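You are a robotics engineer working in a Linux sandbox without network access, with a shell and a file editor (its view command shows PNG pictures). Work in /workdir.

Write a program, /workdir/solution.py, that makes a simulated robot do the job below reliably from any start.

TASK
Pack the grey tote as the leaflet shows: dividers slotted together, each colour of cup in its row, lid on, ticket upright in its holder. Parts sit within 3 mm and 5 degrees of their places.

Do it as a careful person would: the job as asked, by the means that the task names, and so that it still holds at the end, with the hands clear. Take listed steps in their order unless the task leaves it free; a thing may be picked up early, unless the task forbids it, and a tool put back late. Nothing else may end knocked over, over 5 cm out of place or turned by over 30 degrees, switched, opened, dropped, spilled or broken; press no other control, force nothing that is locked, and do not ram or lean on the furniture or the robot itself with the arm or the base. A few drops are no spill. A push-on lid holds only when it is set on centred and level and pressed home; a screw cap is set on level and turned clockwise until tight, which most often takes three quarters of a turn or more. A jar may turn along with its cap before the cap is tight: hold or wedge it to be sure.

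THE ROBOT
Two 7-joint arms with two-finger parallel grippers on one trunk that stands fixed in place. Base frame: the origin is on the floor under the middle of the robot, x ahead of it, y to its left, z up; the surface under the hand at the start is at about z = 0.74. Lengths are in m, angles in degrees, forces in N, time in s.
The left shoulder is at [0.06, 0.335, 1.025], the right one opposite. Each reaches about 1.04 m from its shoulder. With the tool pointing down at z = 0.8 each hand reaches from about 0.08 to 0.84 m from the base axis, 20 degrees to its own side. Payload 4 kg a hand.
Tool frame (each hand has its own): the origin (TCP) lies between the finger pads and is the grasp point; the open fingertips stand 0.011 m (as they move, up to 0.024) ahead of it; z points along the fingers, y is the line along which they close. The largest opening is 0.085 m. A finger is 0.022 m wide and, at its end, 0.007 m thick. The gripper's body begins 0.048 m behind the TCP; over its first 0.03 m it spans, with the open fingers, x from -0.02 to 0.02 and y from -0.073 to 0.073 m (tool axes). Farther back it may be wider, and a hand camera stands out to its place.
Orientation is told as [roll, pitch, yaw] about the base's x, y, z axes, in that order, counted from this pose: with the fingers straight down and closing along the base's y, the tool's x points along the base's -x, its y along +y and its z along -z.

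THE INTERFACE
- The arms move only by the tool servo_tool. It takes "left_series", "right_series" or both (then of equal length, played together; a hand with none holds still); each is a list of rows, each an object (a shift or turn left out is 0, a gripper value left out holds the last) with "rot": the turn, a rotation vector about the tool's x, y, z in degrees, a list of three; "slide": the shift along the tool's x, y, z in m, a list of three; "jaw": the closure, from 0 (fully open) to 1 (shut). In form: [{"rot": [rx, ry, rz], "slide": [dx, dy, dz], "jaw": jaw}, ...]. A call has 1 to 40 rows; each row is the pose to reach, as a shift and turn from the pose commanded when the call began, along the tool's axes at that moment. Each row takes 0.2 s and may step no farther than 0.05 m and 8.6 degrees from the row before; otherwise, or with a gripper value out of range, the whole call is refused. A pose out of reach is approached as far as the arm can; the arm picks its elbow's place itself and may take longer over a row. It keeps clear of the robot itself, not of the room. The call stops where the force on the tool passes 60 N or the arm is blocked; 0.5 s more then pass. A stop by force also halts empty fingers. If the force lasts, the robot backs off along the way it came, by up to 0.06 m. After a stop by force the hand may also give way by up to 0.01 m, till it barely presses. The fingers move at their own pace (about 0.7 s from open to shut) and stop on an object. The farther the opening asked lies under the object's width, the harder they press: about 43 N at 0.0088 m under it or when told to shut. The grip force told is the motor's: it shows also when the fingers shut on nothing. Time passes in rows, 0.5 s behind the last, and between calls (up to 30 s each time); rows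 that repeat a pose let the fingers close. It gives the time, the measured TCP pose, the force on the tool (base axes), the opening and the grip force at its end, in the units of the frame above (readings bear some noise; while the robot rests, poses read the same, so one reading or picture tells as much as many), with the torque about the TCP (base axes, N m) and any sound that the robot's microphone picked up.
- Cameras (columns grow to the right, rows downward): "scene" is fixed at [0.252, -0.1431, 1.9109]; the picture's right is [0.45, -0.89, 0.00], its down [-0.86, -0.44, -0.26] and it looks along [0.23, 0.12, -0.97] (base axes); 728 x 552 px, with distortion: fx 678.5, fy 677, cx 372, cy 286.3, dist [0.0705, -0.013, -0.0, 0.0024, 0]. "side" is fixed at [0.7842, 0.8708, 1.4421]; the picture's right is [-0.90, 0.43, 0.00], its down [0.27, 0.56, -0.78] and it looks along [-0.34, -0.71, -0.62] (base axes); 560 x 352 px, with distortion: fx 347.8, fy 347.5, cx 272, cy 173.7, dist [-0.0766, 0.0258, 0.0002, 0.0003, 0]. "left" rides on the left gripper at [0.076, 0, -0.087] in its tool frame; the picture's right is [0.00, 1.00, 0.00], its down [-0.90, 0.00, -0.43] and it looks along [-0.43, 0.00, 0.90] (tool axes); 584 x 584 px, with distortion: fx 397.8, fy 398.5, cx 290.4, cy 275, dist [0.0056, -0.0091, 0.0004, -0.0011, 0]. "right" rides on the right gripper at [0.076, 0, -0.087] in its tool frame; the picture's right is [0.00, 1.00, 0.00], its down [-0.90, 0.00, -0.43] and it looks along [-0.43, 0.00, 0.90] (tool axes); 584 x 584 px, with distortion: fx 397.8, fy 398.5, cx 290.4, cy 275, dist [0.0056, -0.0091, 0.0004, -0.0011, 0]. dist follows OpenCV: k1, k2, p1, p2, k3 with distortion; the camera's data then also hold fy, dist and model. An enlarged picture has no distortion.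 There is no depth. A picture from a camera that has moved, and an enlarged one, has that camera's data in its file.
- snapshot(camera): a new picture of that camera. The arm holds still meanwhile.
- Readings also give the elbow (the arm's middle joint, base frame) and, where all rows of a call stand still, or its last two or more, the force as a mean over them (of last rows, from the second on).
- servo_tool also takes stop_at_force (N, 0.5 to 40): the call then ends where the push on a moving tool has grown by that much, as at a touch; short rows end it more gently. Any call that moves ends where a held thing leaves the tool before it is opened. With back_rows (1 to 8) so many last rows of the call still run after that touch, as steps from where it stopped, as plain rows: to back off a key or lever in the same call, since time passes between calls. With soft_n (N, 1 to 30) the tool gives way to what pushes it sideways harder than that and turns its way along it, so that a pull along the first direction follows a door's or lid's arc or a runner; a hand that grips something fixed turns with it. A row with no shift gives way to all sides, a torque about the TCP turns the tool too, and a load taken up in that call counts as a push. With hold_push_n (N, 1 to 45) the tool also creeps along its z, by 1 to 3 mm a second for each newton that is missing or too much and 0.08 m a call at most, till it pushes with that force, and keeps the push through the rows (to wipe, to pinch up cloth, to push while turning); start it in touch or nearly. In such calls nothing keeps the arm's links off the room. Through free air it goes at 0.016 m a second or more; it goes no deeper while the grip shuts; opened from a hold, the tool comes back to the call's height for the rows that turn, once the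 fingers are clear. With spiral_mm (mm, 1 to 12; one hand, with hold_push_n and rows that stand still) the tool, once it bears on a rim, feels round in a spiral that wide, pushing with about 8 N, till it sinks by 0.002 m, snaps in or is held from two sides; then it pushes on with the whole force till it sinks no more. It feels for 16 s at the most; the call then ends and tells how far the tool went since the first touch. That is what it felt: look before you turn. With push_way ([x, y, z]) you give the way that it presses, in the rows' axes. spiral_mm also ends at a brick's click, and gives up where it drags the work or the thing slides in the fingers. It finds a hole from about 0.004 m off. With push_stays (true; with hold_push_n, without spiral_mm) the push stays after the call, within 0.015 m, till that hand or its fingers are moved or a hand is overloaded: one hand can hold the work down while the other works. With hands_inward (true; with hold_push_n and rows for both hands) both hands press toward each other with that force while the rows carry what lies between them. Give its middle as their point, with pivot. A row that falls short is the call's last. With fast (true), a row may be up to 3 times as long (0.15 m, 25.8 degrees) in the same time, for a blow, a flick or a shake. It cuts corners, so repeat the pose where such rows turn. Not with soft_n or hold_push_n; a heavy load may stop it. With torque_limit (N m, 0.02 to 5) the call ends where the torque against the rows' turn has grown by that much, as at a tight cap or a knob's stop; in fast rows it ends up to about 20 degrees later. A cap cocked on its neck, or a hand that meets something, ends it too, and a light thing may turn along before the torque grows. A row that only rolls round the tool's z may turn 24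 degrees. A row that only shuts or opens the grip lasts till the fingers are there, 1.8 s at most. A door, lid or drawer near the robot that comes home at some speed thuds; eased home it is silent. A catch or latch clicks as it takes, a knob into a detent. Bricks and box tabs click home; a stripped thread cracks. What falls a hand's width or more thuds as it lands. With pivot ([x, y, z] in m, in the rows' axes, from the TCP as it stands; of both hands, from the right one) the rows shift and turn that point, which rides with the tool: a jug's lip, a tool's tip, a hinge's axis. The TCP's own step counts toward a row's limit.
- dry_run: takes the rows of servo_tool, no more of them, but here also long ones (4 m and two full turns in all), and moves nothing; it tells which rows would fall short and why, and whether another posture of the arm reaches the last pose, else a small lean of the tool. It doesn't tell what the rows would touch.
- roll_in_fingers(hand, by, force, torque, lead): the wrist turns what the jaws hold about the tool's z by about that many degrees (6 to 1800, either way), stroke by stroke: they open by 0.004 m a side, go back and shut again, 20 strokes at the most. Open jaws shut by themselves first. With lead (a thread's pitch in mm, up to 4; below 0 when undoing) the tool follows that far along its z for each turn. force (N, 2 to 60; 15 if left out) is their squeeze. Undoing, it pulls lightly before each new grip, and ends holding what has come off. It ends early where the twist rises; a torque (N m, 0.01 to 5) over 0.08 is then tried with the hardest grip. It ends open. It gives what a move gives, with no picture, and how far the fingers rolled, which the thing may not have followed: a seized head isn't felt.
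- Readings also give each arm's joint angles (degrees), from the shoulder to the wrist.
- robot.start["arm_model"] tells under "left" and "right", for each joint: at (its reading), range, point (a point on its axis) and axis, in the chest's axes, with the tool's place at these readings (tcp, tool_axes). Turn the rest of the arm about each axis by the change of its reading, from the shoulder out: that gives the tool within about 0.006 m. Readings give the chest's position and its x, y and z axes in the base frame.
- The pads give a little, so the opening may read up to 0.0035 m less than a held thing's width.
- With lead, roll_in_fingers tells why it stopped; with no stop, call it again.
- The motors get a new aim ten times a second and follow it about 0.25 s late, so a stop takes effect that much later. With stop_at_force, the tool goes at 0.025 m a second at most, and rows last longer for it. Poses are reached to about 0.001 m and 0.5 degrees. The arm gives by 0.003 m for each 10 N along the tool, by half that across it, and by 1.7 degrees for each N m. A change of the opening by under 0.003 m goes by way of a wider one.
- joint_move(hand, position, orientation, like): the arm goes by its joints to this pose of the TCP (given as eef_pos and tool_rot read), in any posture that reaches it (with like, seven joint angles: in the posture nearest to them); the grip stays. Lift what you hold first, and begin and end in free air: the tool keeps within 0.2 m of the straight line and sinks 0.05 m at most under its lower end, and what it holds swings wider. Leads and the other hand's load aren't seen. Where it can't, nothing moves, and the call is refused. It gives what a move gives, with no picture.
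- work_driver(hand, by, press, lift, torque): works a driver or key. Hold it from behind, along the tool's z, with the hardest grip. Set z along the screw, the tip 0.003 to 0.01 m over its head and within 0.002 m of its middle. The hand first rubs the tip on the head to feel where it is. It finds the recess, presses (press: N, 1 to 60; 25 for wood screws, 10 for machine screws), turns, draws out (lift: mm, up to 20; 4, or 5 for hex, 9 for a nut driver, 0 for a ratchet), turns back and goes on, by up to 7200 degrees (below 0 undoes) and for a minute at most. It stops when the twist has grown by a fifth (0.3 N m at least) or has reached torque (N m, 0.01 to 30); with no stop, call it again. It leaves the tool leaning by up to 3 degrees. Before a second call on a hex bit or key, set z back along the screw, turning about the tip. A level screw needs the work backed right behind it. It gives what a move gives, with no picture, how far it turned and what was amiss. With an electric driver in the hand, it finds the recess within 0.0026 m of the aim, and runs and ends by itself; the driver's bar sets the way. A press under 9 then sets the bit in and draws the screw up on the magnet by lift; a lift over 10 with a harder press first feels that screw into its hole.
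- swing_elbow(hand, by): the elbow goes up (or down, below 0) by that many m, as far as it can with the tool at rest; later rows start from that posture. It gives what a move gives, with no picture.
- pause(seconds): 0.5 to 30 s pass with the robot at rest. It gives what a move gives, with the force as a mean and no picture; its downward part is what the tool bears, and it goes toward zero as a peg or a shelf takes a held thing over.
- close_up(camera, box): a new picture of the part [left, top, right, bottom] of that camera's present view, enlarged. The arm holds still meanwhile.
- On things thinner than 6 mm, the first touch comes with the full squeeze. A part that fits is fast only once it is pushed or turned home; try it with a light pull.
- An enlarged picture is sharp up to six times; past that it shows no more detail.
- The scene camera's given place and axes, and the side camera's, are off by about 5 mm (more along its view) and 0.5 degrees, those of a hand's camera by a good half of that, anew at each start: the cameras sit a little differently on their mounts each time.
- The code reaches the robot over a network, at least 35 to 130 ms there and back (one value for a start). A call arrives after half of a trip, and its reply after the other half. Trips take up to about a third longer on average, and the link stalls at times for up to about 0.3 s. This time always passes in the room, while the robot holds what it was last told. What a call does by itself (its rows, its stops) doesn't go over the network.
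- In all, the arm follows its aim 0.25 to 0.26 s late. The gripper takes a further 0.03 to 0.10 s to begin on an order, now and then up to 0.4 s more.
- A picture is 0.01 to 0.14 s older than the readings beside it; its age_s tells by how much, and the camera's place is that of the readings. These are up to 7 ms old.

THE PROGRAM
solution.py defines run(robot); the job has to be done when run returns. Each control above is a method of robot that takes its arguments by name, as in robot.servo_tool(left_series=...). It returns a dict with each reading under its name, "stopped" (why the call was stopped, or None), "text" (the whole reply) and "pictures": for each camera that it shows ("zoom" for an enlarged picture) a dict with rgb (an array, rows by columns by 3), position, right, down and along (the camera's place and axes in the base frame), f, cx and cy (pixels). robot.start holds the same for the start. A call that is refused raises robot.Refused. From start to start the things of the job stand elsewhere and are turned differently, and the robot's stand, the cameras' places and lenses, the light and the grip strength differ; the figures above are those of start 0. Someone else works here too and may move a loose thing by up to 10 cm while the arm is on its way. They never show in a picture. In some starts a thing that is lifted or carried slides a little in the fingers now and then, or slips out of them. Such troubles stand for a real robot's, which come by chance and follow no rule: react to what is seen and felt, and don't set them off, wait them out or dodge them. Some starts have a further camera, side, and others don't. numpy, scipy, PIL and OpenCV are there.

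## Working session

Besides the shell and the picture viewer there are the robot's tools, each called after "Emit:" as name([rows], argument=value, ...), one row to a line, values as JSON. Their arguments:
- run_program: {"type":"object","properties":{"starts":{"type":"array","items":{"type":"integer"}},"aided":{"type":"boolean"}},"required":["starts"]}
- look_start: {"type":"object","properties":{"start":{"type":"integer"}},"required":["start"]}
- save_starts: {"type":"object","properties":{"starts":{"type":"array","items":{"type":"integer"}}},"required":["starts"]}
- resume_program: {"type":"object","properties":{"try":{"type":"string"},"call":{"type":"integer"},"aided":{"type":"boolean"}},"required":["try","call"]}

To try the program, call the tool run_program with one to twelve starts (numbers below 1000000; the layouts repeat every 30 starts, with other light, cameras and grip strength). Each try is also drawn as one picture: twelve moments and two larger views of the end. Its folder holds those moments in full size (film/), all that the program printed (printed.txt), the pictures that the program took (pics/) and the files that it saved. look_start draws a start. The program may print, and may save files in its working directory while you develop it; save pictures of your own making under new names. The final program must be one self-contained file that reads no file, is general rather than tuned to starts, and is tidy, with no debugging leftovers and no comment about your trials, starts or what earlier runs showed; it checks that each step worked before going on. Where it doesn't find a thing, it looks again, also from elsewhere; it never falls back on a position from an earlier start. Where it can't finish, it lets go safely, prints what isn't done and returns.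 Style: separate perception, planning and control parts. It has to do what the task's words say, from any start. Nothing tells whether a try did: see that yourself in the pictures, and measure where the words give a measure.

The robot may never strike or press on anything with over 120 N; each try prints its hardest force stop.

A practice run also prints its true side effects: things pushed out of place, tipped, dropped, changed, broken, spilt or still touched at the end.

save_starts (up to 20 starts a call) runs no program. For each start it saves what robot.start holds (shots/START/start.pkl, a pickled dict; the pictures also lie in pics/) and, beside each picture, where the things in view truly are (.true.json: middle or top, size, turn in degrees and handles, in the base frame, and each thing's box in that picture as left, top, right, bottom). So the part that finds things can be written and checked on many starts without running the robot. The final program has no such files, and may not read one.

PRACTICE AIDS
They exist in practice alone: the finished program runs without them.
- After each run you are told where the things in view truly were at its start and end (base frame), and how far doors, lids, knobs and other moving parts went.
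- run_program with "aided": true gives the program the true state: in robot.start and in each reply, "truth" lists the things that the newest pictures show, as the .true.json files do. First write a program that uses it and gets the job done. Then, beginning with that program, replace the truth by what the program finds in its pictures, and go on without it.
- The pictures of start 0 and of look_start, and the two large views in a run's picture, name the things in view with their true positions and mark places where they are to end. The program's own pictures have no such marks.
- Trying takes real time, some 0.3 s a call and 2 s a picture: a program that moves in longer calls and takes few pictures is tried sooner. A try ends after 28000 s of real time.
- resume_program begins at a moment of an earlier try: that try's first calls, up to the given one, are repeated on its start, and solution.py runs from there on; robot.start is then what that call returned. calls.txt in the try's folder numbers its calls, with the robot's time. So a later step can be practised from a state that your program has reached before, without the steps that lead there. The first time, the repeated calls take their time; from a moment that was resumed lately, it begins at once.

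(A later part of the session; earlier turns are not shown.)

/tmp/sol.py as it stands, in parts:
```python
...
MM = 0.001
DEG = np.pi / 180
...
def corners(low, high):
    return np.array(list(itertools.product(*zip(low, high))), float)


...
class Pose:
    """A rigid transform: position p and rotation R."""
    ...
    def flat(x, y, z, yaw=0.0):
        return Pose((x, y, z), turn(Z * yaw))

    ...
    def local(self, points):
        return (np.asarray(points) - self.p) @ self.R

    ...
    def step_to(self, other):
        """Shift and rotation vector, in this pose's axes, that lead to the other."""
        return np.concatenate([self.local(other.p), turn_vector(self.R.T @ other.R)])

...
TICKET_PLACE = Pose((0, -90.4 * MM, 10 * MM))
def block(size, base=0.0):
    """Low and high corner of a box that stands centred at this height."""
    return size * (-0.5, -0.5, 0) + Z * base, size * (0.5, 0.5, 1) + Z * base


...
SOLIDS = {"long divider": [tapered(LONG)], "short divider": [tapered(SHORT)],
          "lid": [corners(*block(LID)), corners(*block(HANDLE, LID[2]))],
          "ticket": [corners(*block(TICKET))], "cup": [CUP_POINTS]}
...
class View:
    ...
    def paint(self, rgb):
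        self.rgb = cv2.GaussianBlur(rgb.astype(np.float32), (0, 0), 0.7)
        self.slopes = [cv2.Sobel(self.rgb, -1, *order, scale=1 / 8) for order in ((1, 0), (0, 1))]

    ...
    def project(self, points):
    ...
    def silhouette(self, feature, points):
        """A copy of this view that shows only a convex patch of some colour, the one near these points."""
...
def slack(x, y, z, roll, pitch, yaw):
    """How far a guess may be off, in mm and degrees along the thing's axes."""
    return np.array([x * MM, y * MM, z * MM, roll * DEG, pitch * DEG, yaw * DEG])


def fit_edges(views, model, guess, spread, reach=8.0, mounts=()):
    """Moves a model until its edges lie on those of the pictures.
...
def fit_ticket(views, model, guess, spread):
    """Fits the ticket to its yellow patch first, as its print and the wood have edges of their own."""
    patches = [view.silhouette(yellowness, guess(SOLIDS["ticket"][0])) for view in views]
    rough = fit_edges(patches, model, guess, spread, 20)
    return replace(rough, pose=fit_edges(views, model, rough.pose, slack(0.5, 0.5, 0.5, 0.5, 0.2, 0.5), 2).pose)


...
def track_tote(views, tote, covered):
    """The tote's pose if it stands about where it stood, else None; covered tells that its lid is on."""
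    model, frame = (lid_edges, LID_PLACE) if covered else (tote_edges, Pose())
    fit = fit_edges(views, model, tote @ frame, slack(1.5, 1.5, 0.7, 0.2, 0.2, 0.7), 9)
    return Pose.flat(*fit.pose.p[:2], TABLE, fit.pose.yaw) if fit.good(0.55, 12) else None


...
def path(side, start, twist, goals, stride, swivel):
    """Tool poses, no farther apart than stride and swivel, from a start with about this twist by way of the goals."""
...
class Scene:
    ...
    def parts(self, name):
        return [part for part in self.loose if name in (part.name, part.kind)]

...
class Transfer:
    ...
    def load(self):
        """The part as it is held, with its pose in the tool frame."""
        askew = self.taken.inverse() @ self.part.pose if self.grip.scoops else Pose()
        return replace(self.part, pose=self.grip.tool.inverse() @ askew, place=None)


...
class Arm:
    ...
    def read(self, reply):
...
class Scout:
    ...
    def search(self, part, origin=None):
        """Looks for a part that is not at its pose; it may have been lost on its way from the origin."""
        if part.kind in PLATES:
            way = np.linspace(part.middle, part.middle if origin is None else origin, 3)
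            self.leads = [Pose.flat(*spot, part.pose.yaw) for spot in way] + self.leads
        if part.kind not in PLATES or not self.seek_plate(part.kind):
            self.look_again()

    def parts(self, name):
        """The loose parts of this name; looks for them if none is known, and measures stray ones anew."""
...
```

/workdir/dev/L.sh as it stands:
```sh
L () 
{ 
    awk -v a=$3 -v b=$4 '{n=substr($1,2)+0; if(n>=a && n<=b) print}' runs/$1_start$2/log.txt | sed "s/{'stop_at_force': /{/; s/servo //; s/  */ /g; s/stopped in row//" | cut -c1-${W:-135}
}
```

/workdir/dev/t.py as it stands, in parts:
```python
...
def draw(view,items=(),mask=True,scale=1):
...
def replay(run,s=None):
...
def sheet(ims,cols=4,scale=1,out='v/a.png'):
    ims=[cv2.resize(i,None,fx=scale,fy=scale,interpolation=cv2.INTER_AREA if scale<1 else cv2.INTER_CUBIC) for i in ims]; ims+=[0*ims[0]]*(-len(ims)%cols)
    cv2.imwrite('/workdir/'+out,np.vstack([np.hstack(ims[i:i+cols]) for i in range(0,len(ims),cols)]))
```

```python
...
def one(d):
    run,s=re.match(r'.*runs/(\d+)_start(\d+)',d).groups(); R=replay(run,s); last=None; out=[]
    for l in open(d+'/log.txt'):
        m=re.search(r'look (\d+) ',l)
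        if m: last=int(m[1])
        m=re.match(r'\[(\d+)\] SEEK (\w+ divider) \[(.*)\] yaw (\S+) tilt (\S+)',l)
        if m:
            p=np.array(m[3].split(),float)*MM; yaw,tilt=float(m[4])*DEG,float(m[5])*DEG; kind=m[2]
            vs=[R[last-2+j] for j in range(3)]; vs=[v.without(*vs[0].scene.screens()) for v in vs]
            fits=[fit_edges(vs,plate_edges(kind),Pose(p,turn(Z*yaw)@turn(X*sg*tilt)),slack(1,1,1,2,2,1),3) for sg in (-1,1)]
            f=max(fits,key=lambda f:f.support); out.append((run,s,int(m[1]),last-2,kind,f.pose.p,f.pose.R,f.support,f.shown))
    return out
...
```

```bash
cd /workdir && . dev/L.sh; W=170 L 027 201 577 626 | sed 's/ J \[[^]]*\] L[0-9]*//' | grep -v "\] l 1 \[" | cut -c1-110; cat > dev/t_201.py <<'E'
from t import *
R=replay('027',201); data=pickle.load(open('/workdir/runs/027_start201/data.pkl','rb'))
idx=[i for i,e in enumerate(data) if 578<=e['call']<=632]; print(idx)
ims=[]
for i in idx[:8]:
    v=R[i]; t=[p for p in v.scene.loose+v.scene.packed if p.kind=='ticket']
    ims.append(draw(v,[(t[0].pose,ticket_edges)] if t else [],mask=False))
sheet(ims,4,.66)
E
cd dev; python3 t_201.py
```

```text
[577] look 99 l pack/sits/inspect/close_views
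[577] PACKED lid [-2.7 -0.6 -0.6 0. -0.3 0.2]
[577] TOTE [539.1 -4.9 740. ] yaw -133.8 tilt 0.0
[577] STEP the ticket t=1512 cpu=123
[577] TAKE ticket [448.4 211. 747.8] yaw 94.6 tilt 0.5 left c0.9 x0 free 14 pitch -0
[578] l 16 [450.6 196.6 924.5] w33.2 el9 F [0.8 0. 0.6] 
[579] l 3 [438.8 230. 909.1] w33.2 el8 F [ 0.9 -0.3 0.7] 
[580] look 100 l pack/fill/take/close_views
[581] l 16 [440.1 218.1 910.2] w33.2 el3 F [0.2 0. 0.2] 
[582] l 11 [442.2 210.4 910.6] w33.2 el3 F [-0.7 0. 0.2] 
[583] look 101 l pack/fill/take/close_views
[583] MEASURE ticket [445.8 208.1 749. ] yaw 94.6 tilt 0.9 shift [-2.6 -3. 1.2]
[584] l 15 [446.7 207.4 864.1] w14.5 el7 F [ 0. -1.3 0.2] 
[585] look 102 l pack/fill/take
[585] MEASURE ticket [445.8 208.1 749. ] yaw 94.6 tilt 0.9 shift [0. 0. 0.]
[586] l 2 [446.6 208.1 849.3] w14.5 el7 F [ 0. -0.4 -0.5] 
[587] l 2 {6} [446.9 207. 825.5] w14.5 el8 F [-0.1 -0.3 -0.2] 
[587] LOWER left -2.0
[590] GRIP 1.7
[591] l 7 [447.3 208.6 908.5] w1.7 el7 F [ 0.5 0.3 -0.3] 
[592] l 16 [486.6 5.3 982.4] w1.7 el6 F [ 0.6 0.3 -0.3] 
[593] l 3 [493.8 -33.2 995.2] w1.7 el10 F [ 0.5 0.1 -1. ] 
[594] look 103 l pack/fill/slide_ticket_in/look_at_tote
[594] TOTE [537.8 -5.1 740. ] yaw -133.9 tilt 0.0
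[595] l 4 [472.6 60.8 909.2] w1.7 el8 F [-0.1 0.7 0.5] 
[596] l 2 [470.8 60.9 894.3] w1.7 el8 F [-0.1 0.1 0.7] 
[599] l 2 {3.5} [469.4 58.7 865.6] w1.7 el8 F [ 1. 0.3 -0.7] 
[599] LOWER left -0.8
[600] l 4 {3.5} [470.2 59.4 856.4] w1.7 el8 F [ 0. -0.1 -0.3] STOP  4 (left hand): the force on the tool chang
[603] l 5 {3.5} [471.5 58.5 857.1] w1.7 el7 F [0. 0.2 0.4] STOP  3 (left hand): the force on the tool changed 
[610] l 5 {3.5} [472.9 57.4 855.3] w1.7 el7 F [0.2 0.3 0.2] STOP  5 (left hand): the force on the tool changed
[614] l 5 {3.5} [473.9 58.6 850.5] w1.7 el7 F [ 2. -1.3 0.2] 
[615] l 8 {5} [473.7 58.4 832.3] w1.7 el7 F [ 1.1 -1.2 0.9] STOP  8 (left hand): the force on the tool changed
[615] THREAD True left 4.9
[616] l 2 {4} [473.4 58.1 832.2] w1.7 el8 F [ 1.6 -1.5 0.5] STOP  2 (left hand): the force on the tool changed
[618] l 4 [472.4 60. 870.3] w13.9 el8 F [-0.6 -0.7 -0.9] 
[619] l 16 [436.6 113.2 889.3] w13.9 el10 F [ 0.5 -0.6 -0.1] 
[620] l 3 [429.6 123.7 891.8] w13.9 el15 F [-0.4 0.1 1. ] 
[621] look 104 l pack/sits/inspect/close_views
[622] l 6 [478.5 69.6 917.8] w13.9 el12 F [-0.5 -0.4 0.1] 
[623] look 105 l pack/sits/inspect/close_views
[623] TOTE [538.7 -4.5 740. ] yaw -133.9 tilt 0.0
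[623] PACKED ticket None
[624] l 7 [429.3 87.7 959.2] w13.9 el5 F [-0.4 -0.6 0.4] 
[625] look 106 l inspect/search/seek_plate/views_across
[626] l 6 [413.7 144.2 937.8] w13.9 el11 F [ 0.2 -0.1 -0.3] 
[100, 101, 102, 103, 104, 105, 106, 107, 108]
```

View /workdir/v/a.png

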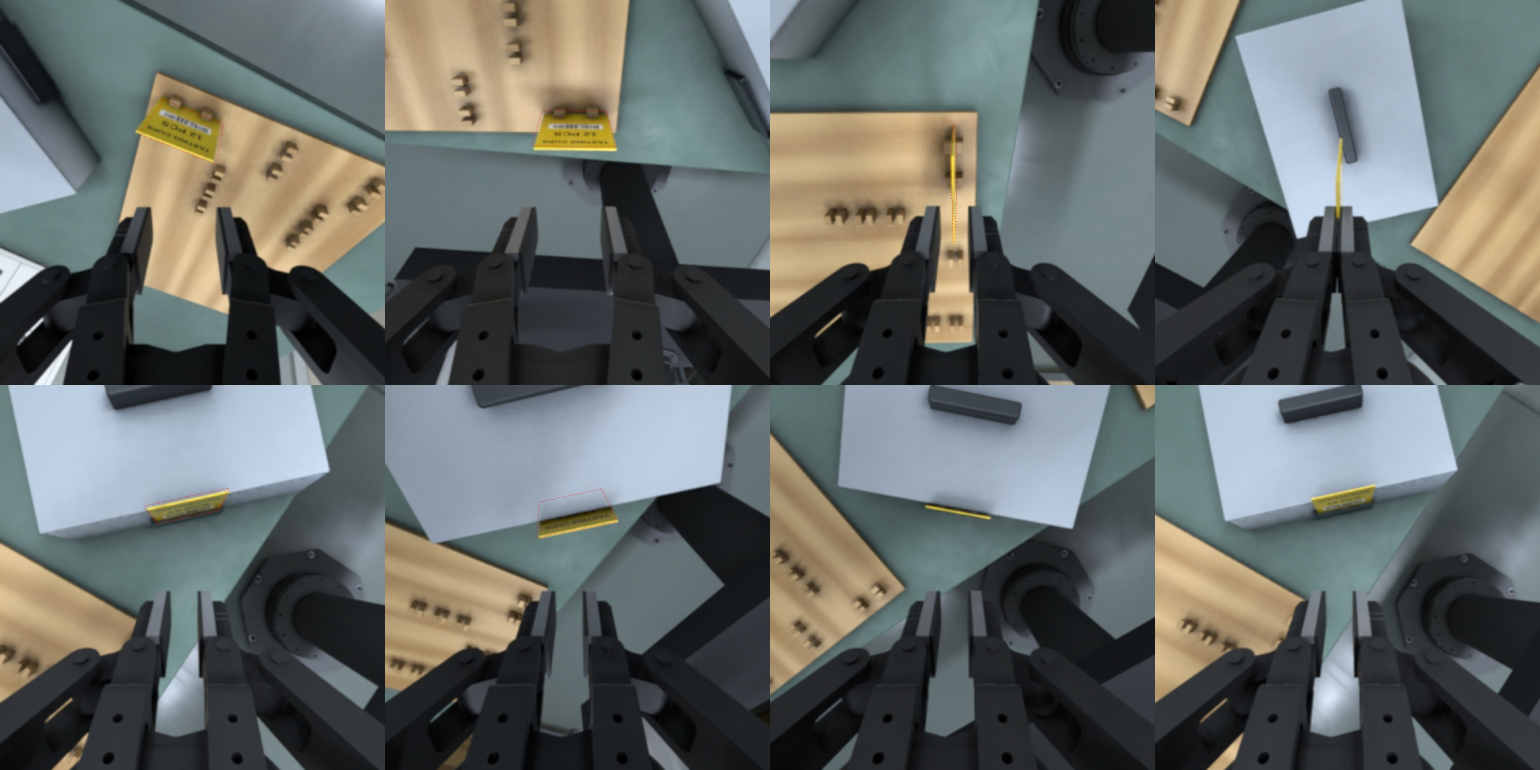

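```bash
cd /workdir && cat > dev/t_201.py <<'E'
from t import *
K=np.array([1e3,1e3,1e3,57.3,57.3,57.3]); ims=[]
for run,s,i0 in (('027',201,104),('026',126,95),('026',4,99)):
    R=replay(run,s); vs=R[i0:i0+2]; tote=track_tote(vs[-1:],vs[0].scene.tote,True); place=tote@TICKET_PLACE
    f=fit_ticket(vs,ticket_top_edges,place,slack(2,1,8,3,3,1)); print(np.round(place.step_to(f.pose)*K,1),f.support,f.shown)
    for v in vs:
        sil=v.silhouette(yellowness,place(SOLIDS['ticket'][0])); x,y=(v.project(place(Z*.06))*3).astype(int)
        for w in (v,sil): ims.append(draw(w,[(f.pose,ticket_top_edges)],mask=False,scale=3)[y-90:y+90,x-190:x+190])
sheet(ims,4,1)
E
cd dev; python3 t_201.py
```

```text
[-0.5  0.1 -6.3 -2.1 -0.7  0.2] 0.35570469798657717 149
[-0.  -0.4 -1.4  2.2  0.1 -0. ] 0.46153846153846156 143
[ 0.3 -0.1 -2.2 -0.8 -0.   0.2] 0.5384615384615384 143
```

View /workdir/v/a.png

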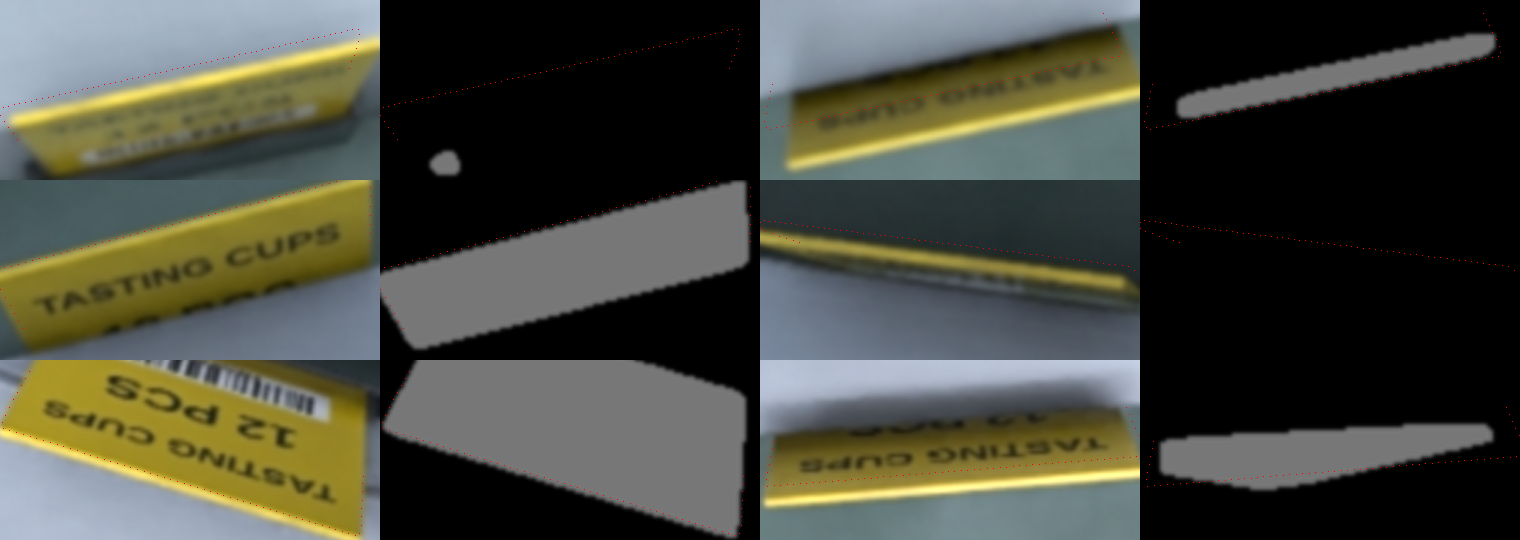

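```bash
cd /workdir && cat > dev/t_ticket.py <<'E'
from t import *
K=np.array([1e3,1e3,1e3,57.3,57.3,57.3])
old=sol.yellowness
def mk(k,th):
    def y(rgb):
        r,g,b=np.moveaxis(rgb,-1,0)
        return np.clip(((np.minimum(r,g)-b-k*np.maximum(r-g,0))/(r+g+b+30)-th)/0.04+.5,0,1)
    return y
import pickle as pk
cache='/tmp/tick.pkl'
if not os.path.exists(cache):
  cases=[]
  for d in sorted(glob.glob('/workdir/runs/02[167]_*')+glob.glob('/workdir/runs/018_*')):
    run,s=re.search(r'(\d+)_start(\d+)',d).groups()
    data=pickle.load(open(d+'/data.pkl','rb'))
    for tag,grp in (('inspect/close_views','packed'),('take/close_views','loose')):
        idx=[i for i in range(len(data)-1) if tag in data[i]['tag'] and tag in data[i+1]['tag'] and any(p[0]=='ticket' for p in data[i]['scene'][grp]) and any(p[0]=='lid' for p in data[i]['scene']['packed'])]
        if idx: cases.append((run,s,grp,idx[0]))
  pk.dump(cases,open(cache,'wb'))
feats=[old,mk(1.5,.06),mk(1.0,.09)]
for run,s,grp,i in pk.load(open(cache,'rb')):
    if grp!=sys.argv[1]: continue
    vs=replay(run,s)[i:i+2]; out=[]
    for f in feats:
        sol.yellowness=f
        if grp=='packed':
            tote=track_tote(vs[-1:],vs[0].scene.tote,True) or vs[0].scene.tote; place=tote@TICKET_PLACE
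            a=fit_ticket(vs,ticket_top_edges,place,slack(2,1,8,3,3,1)); d=place.step_to(a.pose)*K; d=d[[0,2,3]]
        else:
            place=vs[0].scene.parts('ticket')[0].pose; a=fit_ticket(vs,ticket_edges,place,slack(8,8,1,3,.3,6)); d=(place.step_to(a.pose)*K)[:2]; d=np.append(d,a.pose.p[2]*1000-748)
        out.append(' '.join(f'{x:4.1f}' for x in d)+f' s{a.support:.2f}')
    print(run,f'{s:>3}',' | '.join(out))
E
cd dev; python3 t_ticket.py packed; python3 t_ticket.py loose
```

```text
018 123 -0.0  0.0  0.7 s0.86 | -1.0  1.5  0.4 s0.87 | -0.1  1.5  0.4 s0.82
018 125 -0.9  1.8 -0.0 s0.79 | -1.0  3.1  0.0 s0.88 | -1.1  2.5 -0.1 s0.84
018 129 -0.6  0.8 -0.1 s0.81 | -0.5  2.2 -0.4 s0.91 | -0.4  2.2 -0.4 s0.92
018 130  0.5  0.8  0.4 s0.83 |  0.8  2.2 -0.1 s0.93 |  0.6  2.2 -0.0 s0.89
018 132  0.5  0.1 -1.4 s0.81 |  0.1  1.6 -1.0 s0.91 | -0.0  1.6 -1.0 s0.96
021 133 -0.8 -1.3  2.0 s0.87 | -0.4  1.7  2.2 s0.89 | -0.4  1.6  2.4 s0.95
021 134  0.6 -0.6  0.8 s0.88 |  1.3  1.5  1.1 s0.93 |  1.4  1.5  1.0 s0.95
021 135 -0.0 -0.3  0.2 s0.82 |  0.3  1.1 -0.3 s0.86 |  0.4  1.1 -0.2 s0.86
021 144  1.2  0.7  0.2 s0.82 |  1.3  2.1 -0.1 s0.86 |  1.1  2.1 -0.1 s0.81
021 152 -1.6  0.8  0.2 s0.76 | -0.9  2.4 -0.1 s0.92 | -0.6  2.4  0.1 s0.87
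021 161 -0.6 -0.1 -0.1 s0.79 | -0.3  1.4  0.5 s0.89 | -0.4  1.4  0.4 s0.89
026   0 -0.6 -1.2  3.0 s0.86 | -0.8  1.8  2.9 s0.94 | -0.8  1.8  2.9 s0.94
026 126 -0.0 -1.4  2.2 s0.46 |  0.5  4.3 -0.1 s0.51 |  1.7  6.6 -1.5 s0.56
026 127 -0.5  0.8 -0.4 s0.80 |  0.2  2.5  0.2 s0.92 |  0.1  2.5  0.2 s0.92
026   4  0.3 -2.2 -0.8 s0.54 |  0.0  2.8  0.4 s0.91 | -0.2  2.7  0.4 s0.94
027 181  0.7 -0.1 -0.4 s0.87 |  1.0  1.3 -0.8 s0.91 |  0.9  1.3 -0.8 s0.91
027 196 -1.3  0.5 -1.2 s0.78 | -1.4  2.0 -0.6 s0.91 | -1.1  2.0 -0.6 s0.90
027 197 -0.0 -8.0 -0.9 s0.48 |  0.1  3.9  0.2 s0.93 | -0.6  2.5  0.0 s0.90
027 198  0.1 -0.1 -0.2 s0.84 | -0.7  2.0 -0.1 s0.88 | -0.7  2.0  0.1 s0.93
027 200 -2.0  0.9 -0.3 s0.74 | -0.7  2.4 -0.6 s0.86 | -0.7  2.4 -0.7 s0.85
027 201 -0.5 -6.3 -2.1 s0.36 |  1.4  2.3  1.1 s0.92 |  1.2  2.3  1.2 s0.89
027 202 -1.5 -7.8 -2.4 s0.68 | -1.0  2.7 -0.3 s0.93 | -1.1  2.7 -0.4 s0.92
027 205  0.4 -0.2  0.8 s0.88 |  0.2  1.6  0.1 s0.90 |  0.1  1.6  0.3 s0.97
027 206  0.8  0.5  0.4 s0.85 |  0.6  2.0  0.1 s0.82 |  0.7  2.0  0.1 s0.89
027 207 -0.2  1.0 -0.4 s0.60 | -0.1  2.5  0.2 s0.90 | -0.2  2.5  0.2 s0.91
018 123  1.3  0.8  0.6 s0.64 |  1.2  0.7 -1.4 s0.57 |  1.2  0.6 -1.5 s0.65
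018 125  1.0  0.0  0.9 s0.71 |  0.1  0.1 -1.8 s0.63 |  0.2  0.1 -1.7 s0.64
018 129 -4.0  2.9  2.2 s0.79 | -4.1  1.9 -0.7 s0.64 | -4.1  2.0 -1.1 s0.61
018 130 -0.7  0.4  1.0 s0.73 | -0.6  1.0 -0.3 s0.50 | -0.5  0.2 -0.2 s0.59
018 132  1.5  1.8  0.1 s0.78 |  1.4  0.6  0.1 s0.49 |  1.4  0.4  0.1 s0.51
021 133  1.4 -0.4 -0.5 s0.81 |  1.3 -1.0 -1.7 s0.67 |  1.3 -1.0 -1.8 s0.68
021 134 -0.6  0.0 -0.9 s0.94 | -0.4 -1.6  2.0 s0.63 | -0.3 -1.9  1.2 s0.66
021 135 -0.3 -1.4  0.0 s0.78 | -1.0  0.3  2.4 s0.62 | -1.0  0.6  1.3 s0.58
021 144 -0.2 -0.5  0.5 s0.67 | -0.0 -0.3 -1.5 s0.64 | -0.2 -0.9  0.3 s0.54
021 152 -0.4  0.3  1.0 s0.67 | -0.4 -1.3  1.0 s0.56 | -0.4 -1.1  1.0 s0.58
021 161  1.1 -1.8  0.1 s0.83 |  1.6 -3.6  1.7 s0.67 |  1.6 -3.5  1.6 s0.71
026   0  0.6  1.6  0.4 s0.79 |  0.6  0.7  0.1 s0.54 |  0.6  0.7  0.1 s0.56
026 126  1.2 -1.5 -1.6 s0.87 |  1.5  0.4  0.1 s0.67 |  1.5  0.3  0.1 s0.69
026 127 -1.2  0.7  2.2 s0.69 | -1.3  0.2  0.7 s0.56 | -1.3  0.2  0.7 s0.58
026   4  0.2 -0.1  1.4 s0.69 |  0.1 -0.9 -0.2 s0.64 |  0.1 -0.9 -0.2 s0.65
027 181 -0.3 -3.7  0.2 s0.74 | -0.3 -3.3  0.2 s0.49 | -0.5 -1.5  1.8 s0.65
027 196 -0.1 -0.4  0.7 s0.68 | -0.4 -0.8 -0.8 s0.64 | -0.4 -0.8 -1.0 s0.64
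027 197  1.8  0.1  0.7 s0.75 |  0.8 -0.3 -0.6 s0.64 |  1.0 -0.2 -0.6 s0.67
027 198  0.3  2.7  0.4 s0.63 |  0.7  2.6 -2.4 s0.60 |  0.7  2.6 -2.4 s0.56
027 200  7.5  0.5  0.1 s0.59 |  8.0  1.4 -0.0 s0.53 |  8.0  1.4 -0.0 s0.56
027 201 -2.7  2.8  1.0 s0.71 | -2.8  2.2 -1.3 s0.61 | -2.5  2.4 -0.8 s0.53
027 202 -0.9 -6.2  0.4 s0.77 |  0.6 -6.9 -0.5 s0.64 |  0.6 -7.0 -0.8 s0.61
027 205 -1.6  1.4  1.3 s0.74 | -1.3 -0.1  2.7 s0.68 | -1.4 -0.0  1.8 s0.71
027 206  1.4  0.9  0.1 s0.79 |  1.4  0.8 -0.1 s0.46 |  1.5 -1.2 -0.1 s0.44
027 207 -2.2 -5.5  1.6 s0.71 | -3.1 -4.3  0.0 s0.54 | -3.0 -5.1 -1.0 s0.66
```

```bash
cd /workdir && cat > dev/t_ticket2.py <<'E'
from t import *
K=np.array([1e3,1e3,1e3,57.3,57.3,57.3])
def chroma(rgb):
    r,g,b=np.moveaxis(rgb,-1,0)
    return np.minimum(r,g)-b-1.5*np.maximum(r-g,0)
def y(rgb): return np.clip((chroma(rgb)/(rgb.sum(-1)+30)-.04)/0.04,0,1)
def painted(v):
    o=copy.copy(v); o.paint(np.dstack([np.maximum(chroma(v.rgb),0)]*3)); return o
def fit2(views,model,guess,spread,mode):
    patches=[view.silhouette(y, guess(SOLIDS["ticket"][0])) for view in views]
    rough=fit_edges(patches,model,guess,spread,20)
    if mode==0: return fit_edges([painted(v) for v in views],model,rough.pose,np.minimum(spread,slack(2,2,2,2,1,1)),3)
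    if mode==1: return fit_edges(views,model,rough.pose,np.minimum(spread,slack(2,2,2,2,1,1)),3)
for grp0 in ('packed','loose'):
  res=[]
  for run,s,grp,i in pickle.load(open('/tmp/tick.pkl','rb')):
    if grp!=grp0: continue
    vs=replay(run,s)[i:i+2]; out=[]
    for f in (0,1):
        if grp=='packed':
            tote=track_tote(vs[-1:],vs[0].scene.tote,True) or vs[0].scene.tote; place=tote@TICKET_PLACE
            a=fit2(vs,ticket_top_edges,place,slack(2,1,8,3,3,1),f); d=place.step_to(a.pose)*K; d=d[[0,2,3]]
        else:
            place=vs[0].scene.parts('ticket')[0].pose; b=fit_ticket(vs,ticket_edges,place,slack(8,8,1,3,.3,6)); a=fit2(vs,ticket_edges,place,slack(8,8,1,3,.3,6),f)
            d=b.pose.local(a.pose(Z*.06))*1000-(0,0,60); d[2]=a.pose.p[2]*1000-748
        out.append([*d,a.support])
    res.append(out)
    if abs(out[0][1 if grp=='packed' else 2])>1.5 or out[0][3]<.65: print(run,s,np.round(out,1).tolist())
  res=np.array(res); print(grp0,'mean',res.mean(0).round(2).tolist(),'\n sd',res.std(0).round(2).tolist(),'\n min',res.min(0).round(2).tolist(),'\n max',res.max(0).round(2).tolist())
E
cd dev; python3 t_ticket2.py
```

```text
018 123 [[-1.2, 1.6, 0.4, 0.9], [-1.4, 1.4, 0.4, 0.9]]
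018 125 [[-0.5, 2.4, -0.3, 0.9], [-0.4, 2.2, -0.4, 0.9]]
018 129 [[-0.3, 2.6, -0.4, 0.9], [-0.6, 2.2, -0.4, 1.0]]
018 130 [[0.7, 2.2, -0.0, 1.0], [0.7, 2.2, -0.1, 0.9]]
018 132 [[-0.1, 1.8, -1.0, 1.0], [0.0, 1.5, -1.0, 1.0]]
021 133 [[-0.5, 1.8, 2.3, 0.9], [-0.4, 1.6, 2.0, 1.0]]
021 134 [[1.5, 1.7, 1.0, 1.0], [1.6, 1.5, 1.0, 1.0]]
021 144 [[0.9, 2.2, -0.1, 0.9], [1.1, 2.1, -0.2, 0.8]]
021 152 [[-0.6, 2.6, -0.1, 0.9], [-0.6, 2.4, -0.2, 0.9]]
026 0 [[-0.8, 1.7, 3.0, 1.0], [-0.9, 1.7, 2.9, 1.0]]
026 126 [[0.7, 4.9, -0.4, 0.8], [0.8, 4.3, -0.2, 0.9]]
026 127 [[0.1, 2.8, 0.3, 1.0], [0.1, 2.4, 0.1, 1.0]]
026 4 [[-0.1, 2.9, 0.5, 0.9], [-0.1, 2.7, 0.3, 0.9]]
027 196 [[-1.4, 2.1, -0.6, 0.9], [-1.5, 2.0, -0.8, 0.9]]
027 197 [[-0.1, 2.9, 0.3, 1.0], [-0.3, 2.4, -0.1, 1.0]]
027 198 [[-0.8, 2.2, 0.0, 0.9], [-0.8, 1.9, -0.2, 0.9]]
027 200 [[-0.9, 2.4, -0.6, 0.8], [-0.6, 2.4, -0.7, 0.9]]
027 201 [[1.4, 2.5, 1.1, 0.9], [1.2, 2.3, 1.1, 0.9]]
027 202 [[-0.8, 3.0, -0.2, 1.0], [-0.7, 2.6, -0.3, 0.9]]
027 205 [[0.2, 1.8, 0.2, 1.0], [0.2, 1.5, 0.2, 1.0]]
027 206 [[0.8, 2.3, 0.2, 1.0], [0.5, 2.0, 0.1, 1.0]]
027 207 [[-0.2, 2.5, 0.2, 0.9], [-0.0, 2.5, 0.2, 0.9]]
packed mean [[-0.05, 2.28, 0.22, 0.94], [-0.04, 2.07, 0.13, 0.93]] 
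 sd [[0.77, 0.74, 0.86, 0.04], [0.78, 0.64, 0.86, 0.04]] 
 min [[-1.39, 1.06, -0.96, 0.84], [-1.5, 1.08, -1.04, 0.81]] 
 max [[1.48, 4.91, 2.96, 1.0], [1.56, 4.32, 2.89, 0.99]]
018 123 [[-0.3, 1.7, -0.2, 0.6], [-0.5, 2.1, -1.9, 0.5]]
018 130 [[0.0, -0.5, 0.2, 0.6], [-0.0, 0.0, 1.0, 0.8]]
021 133 [[-0.2, 0.5, -0.9, 0.6], [-0.1, 0.0, -0.5, 0.8]]
021 144 [[0.3, 2.2, -0.2, 0.5], [0.5, 1.9, -0.3, 0.6]]
021 161 [[-0.0, -0.6, 1.7, 0.8], [0.0, -0.7, 1.6, 0.8]]
026 0 [[-0.2, 0.2, 0.1, 0.6], [-0.1, 0.0, 0.4, 0.8]]
026 127 [[-0.0, 1.0, 0.3, 0.6], [0.0, 0.5, 0.6, 0.8]]
026 4 [[-0.2, 0.4, 1.0, 0.6], [0.0, 0.0, 1.4, 0.8]]
027 196 [[-0.4, 0.4, 0.4, 0.5], [-0.1, 0.0, 0.6, 0.7]]
027 197 [[-1.4, 0.2, 0.8, 0.5], [-1.0, 0.0, 0.6, 0.7]]
027 198 [[0.1, -3.2, -2.5, 0.6], [0.6, -3.5, -2.6, 0.5]]
027 200 [[0.7, 1.8, -0.7, 0.5], [0.6, 1.6, -0.0, 0.6]]
027 201 [[0.7, 3.2, -2.6, 0.5], [0.9, 2.5, -1.1, 0.4]]
027 202 [[0.3, 0.3, 0.2, 0.5], [0.8, -0.0, 0.4, 0.6]]
027 205 [[-0.1, 0.2, 1.9, 0.7], [-0.0, 0.1, 1.7, 0.7]]
loose mean [[-0.09, 0.66, 0.09, 0.64], [-0.0, 0.48, 0.24, 0.71]] 
 sd [[0.46, 1.21, 1.02, 0.09], [0.48, 1.21, 1.02, 0.13]] 
 min [[-1.38, -3.24, -2.56, 0.52], [-0.95, -3.53, -2.58, 0.39]] 
 max [[0.71, 3.17, 1.87, 0.81], [0.93, 2.45, 1.7, 0.88]]
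```

```bash
cd /workdir && python3 - <<'E'
import json,glob
n=0
for f in sorted(glob.glob('shots/*/pics/*.true.json')):
    for t in json.load(open(f))['things']:
        if 'ticket' in t['name'] and n<4: print(f,{k:v for k,v in t.items() if k!='box'}); n+=1
print(n)
E
cat > dev/t_ticket3.py <<'E'
exec(open('t_ticket2.py').read().split('for grp0')[0])
ims=[]
for run,s,grp,i in pickle.load(open('/tmp/tick.pkl','rb')):
    if grp!='loose' or (run,s) not in (('027','198'),('027','201'),('021','144'),('018','123')): continue
    vs=replay(run,s)[i:i+2]; place=vs[0].scene.parts('ticket')[0].pose;  b=fit_ticket(vs,ticket_edges,place,slack(8,8,1,3,.3,6))
    for v in vs:
        sil=v.silhouette(y,place(SOLIDS['ticket'][0])); x,yy=(v.project(place(Z*.04))*2).astype(int)
        for w in (v,sil): ims.append(draw(w,[(b.pose,ticket_edges)],mask=False,scale=2)[yy-120:yy+120,x-170:x+170])
sheet(ims,4,1)
E
cd dev; python3 t_ticket3.py
```

```text
0
```

View /workdir/v/a.png

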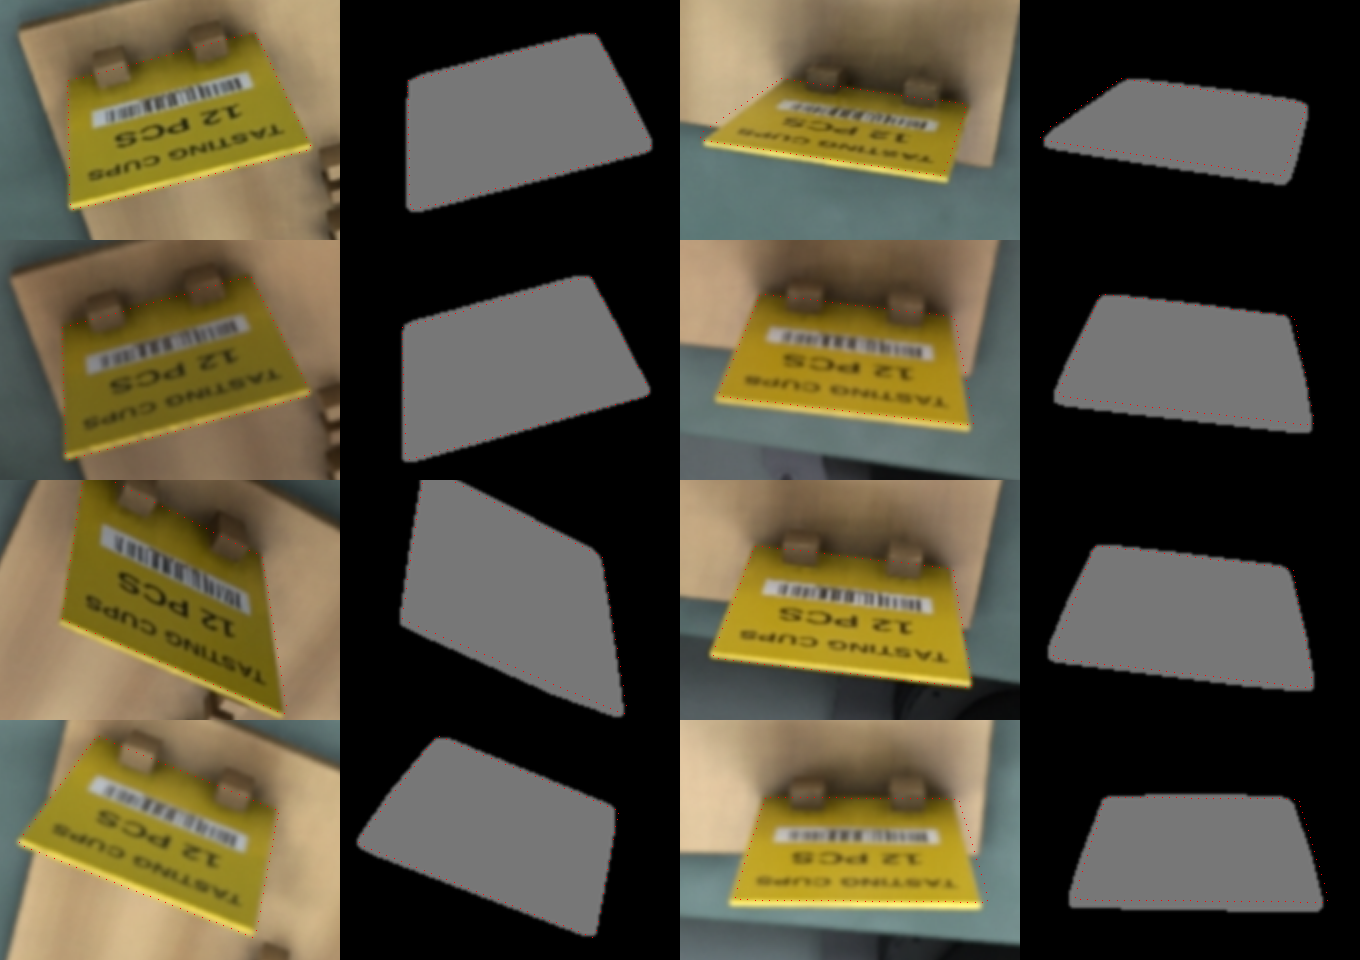

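```bash
cd /workdir && cat > dev/t_ticket3.py <<'E'
exec(open('t_ticket2.py').read().split('for grp0')[0])
C=[]
for run,s,grp,i in pickle.load(open('/tmp/tick.pkl','rb')):
    if grp=='loose':
        vs=replay(run,s)[i:i+2]; place=vs[0].scene.parts('ticket')[0].pose; C.append((vs,Pose.flat(*place.p[:2],.748,place.yaw),[v.silhouette(y,place(SOLIDS['ticket'][0])) for v in vs]))
for size in [(60,1.5,70),(60,1.5,71),(60,1.5,72),(60,1.5,73),(60,2,71),(60,2,72),(60,2.5,71),(61,1.5,72),(59,1.5,72),(60,1,72)]:
    SOLIDS['ticket']=[corners(*block(np.array(size)*MM))]; r=[]
    for vs,place,sil in C:
        a=fit_edges(sil,ticket_edges,place,slack(8,8,1,3,.3,6),20); b=fit_edges(vs,ticket_edges,a.pose,slack(1,1,1,1,.3,1),2.5)
        r.append((a.support,b.support,b.pose.p[2]*1000-748,b.pose.tilt/DEG))
    r=np.array(r); print(size,r.mean(0).round(2),r.std(0).round(2),r.min(0).round(2))
E
cd dev; python3 t_ticket3.py
```

```text
(60, 1.5, 70) [0.59 0.69 0.01 0.94] [0.07 0.13 0.95 0.55] [ 0.45  0.42 -2.55  0.34]
(60, 1.5, 71) [0.63 0.71 0.21 0.7 ] [0.06 0.09 0.59 0.38] [ 0.5   0.53 -0.98  0.11]
(60, 1.5, 72) [ 0.67  0.75 -0.28  0.33] [0.06 0.11 0.62 0.37] [ 0.52  0.53 -1.97  0.02]
(60, 1.5, 73) [ 0.7   0.73 -1.06  0.35] [0.06 0.09 0.75 0.14] [ 0.61  0.56 -2.97  0.03]
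(60, 2, 71) [0.69 0.71 0.15 0.47] [0.05 0.1  0.68 0.37] [ 0.57  0.54 -1.43  0.02]
(60, 2, 72) [ 0.71  0.7  -0.49  0.39] [0.07 0.08 0.75 0.1 ] [ 0.61  0.52 -2.43  0.14]
(60, 2.5, 71) [ 0.72  0.66 -0.09  0.47] [0.07 0.07 0.65 0.23] [ 0.52  0.51 -1.9   0.17]
(61, 1.5, 72) [ 0.7   0.61 -0.18  0.56] [0.07 0.08 0.72 0.47] [ 0.44  0.44 -1.97  0.07]
(59, 1.5, 72) [ 0.62  0.68 -0.2   0.45] [0.06 0.07 0.62 0.4 ] [ 0.39  0.57 -1.96  0.03]
(60, 1, 72) [0.64 0.72 0.14 0.64] [0.05 0.09 0.61 0.47] [ 0.5   0.57 -1.5   0.09]
```

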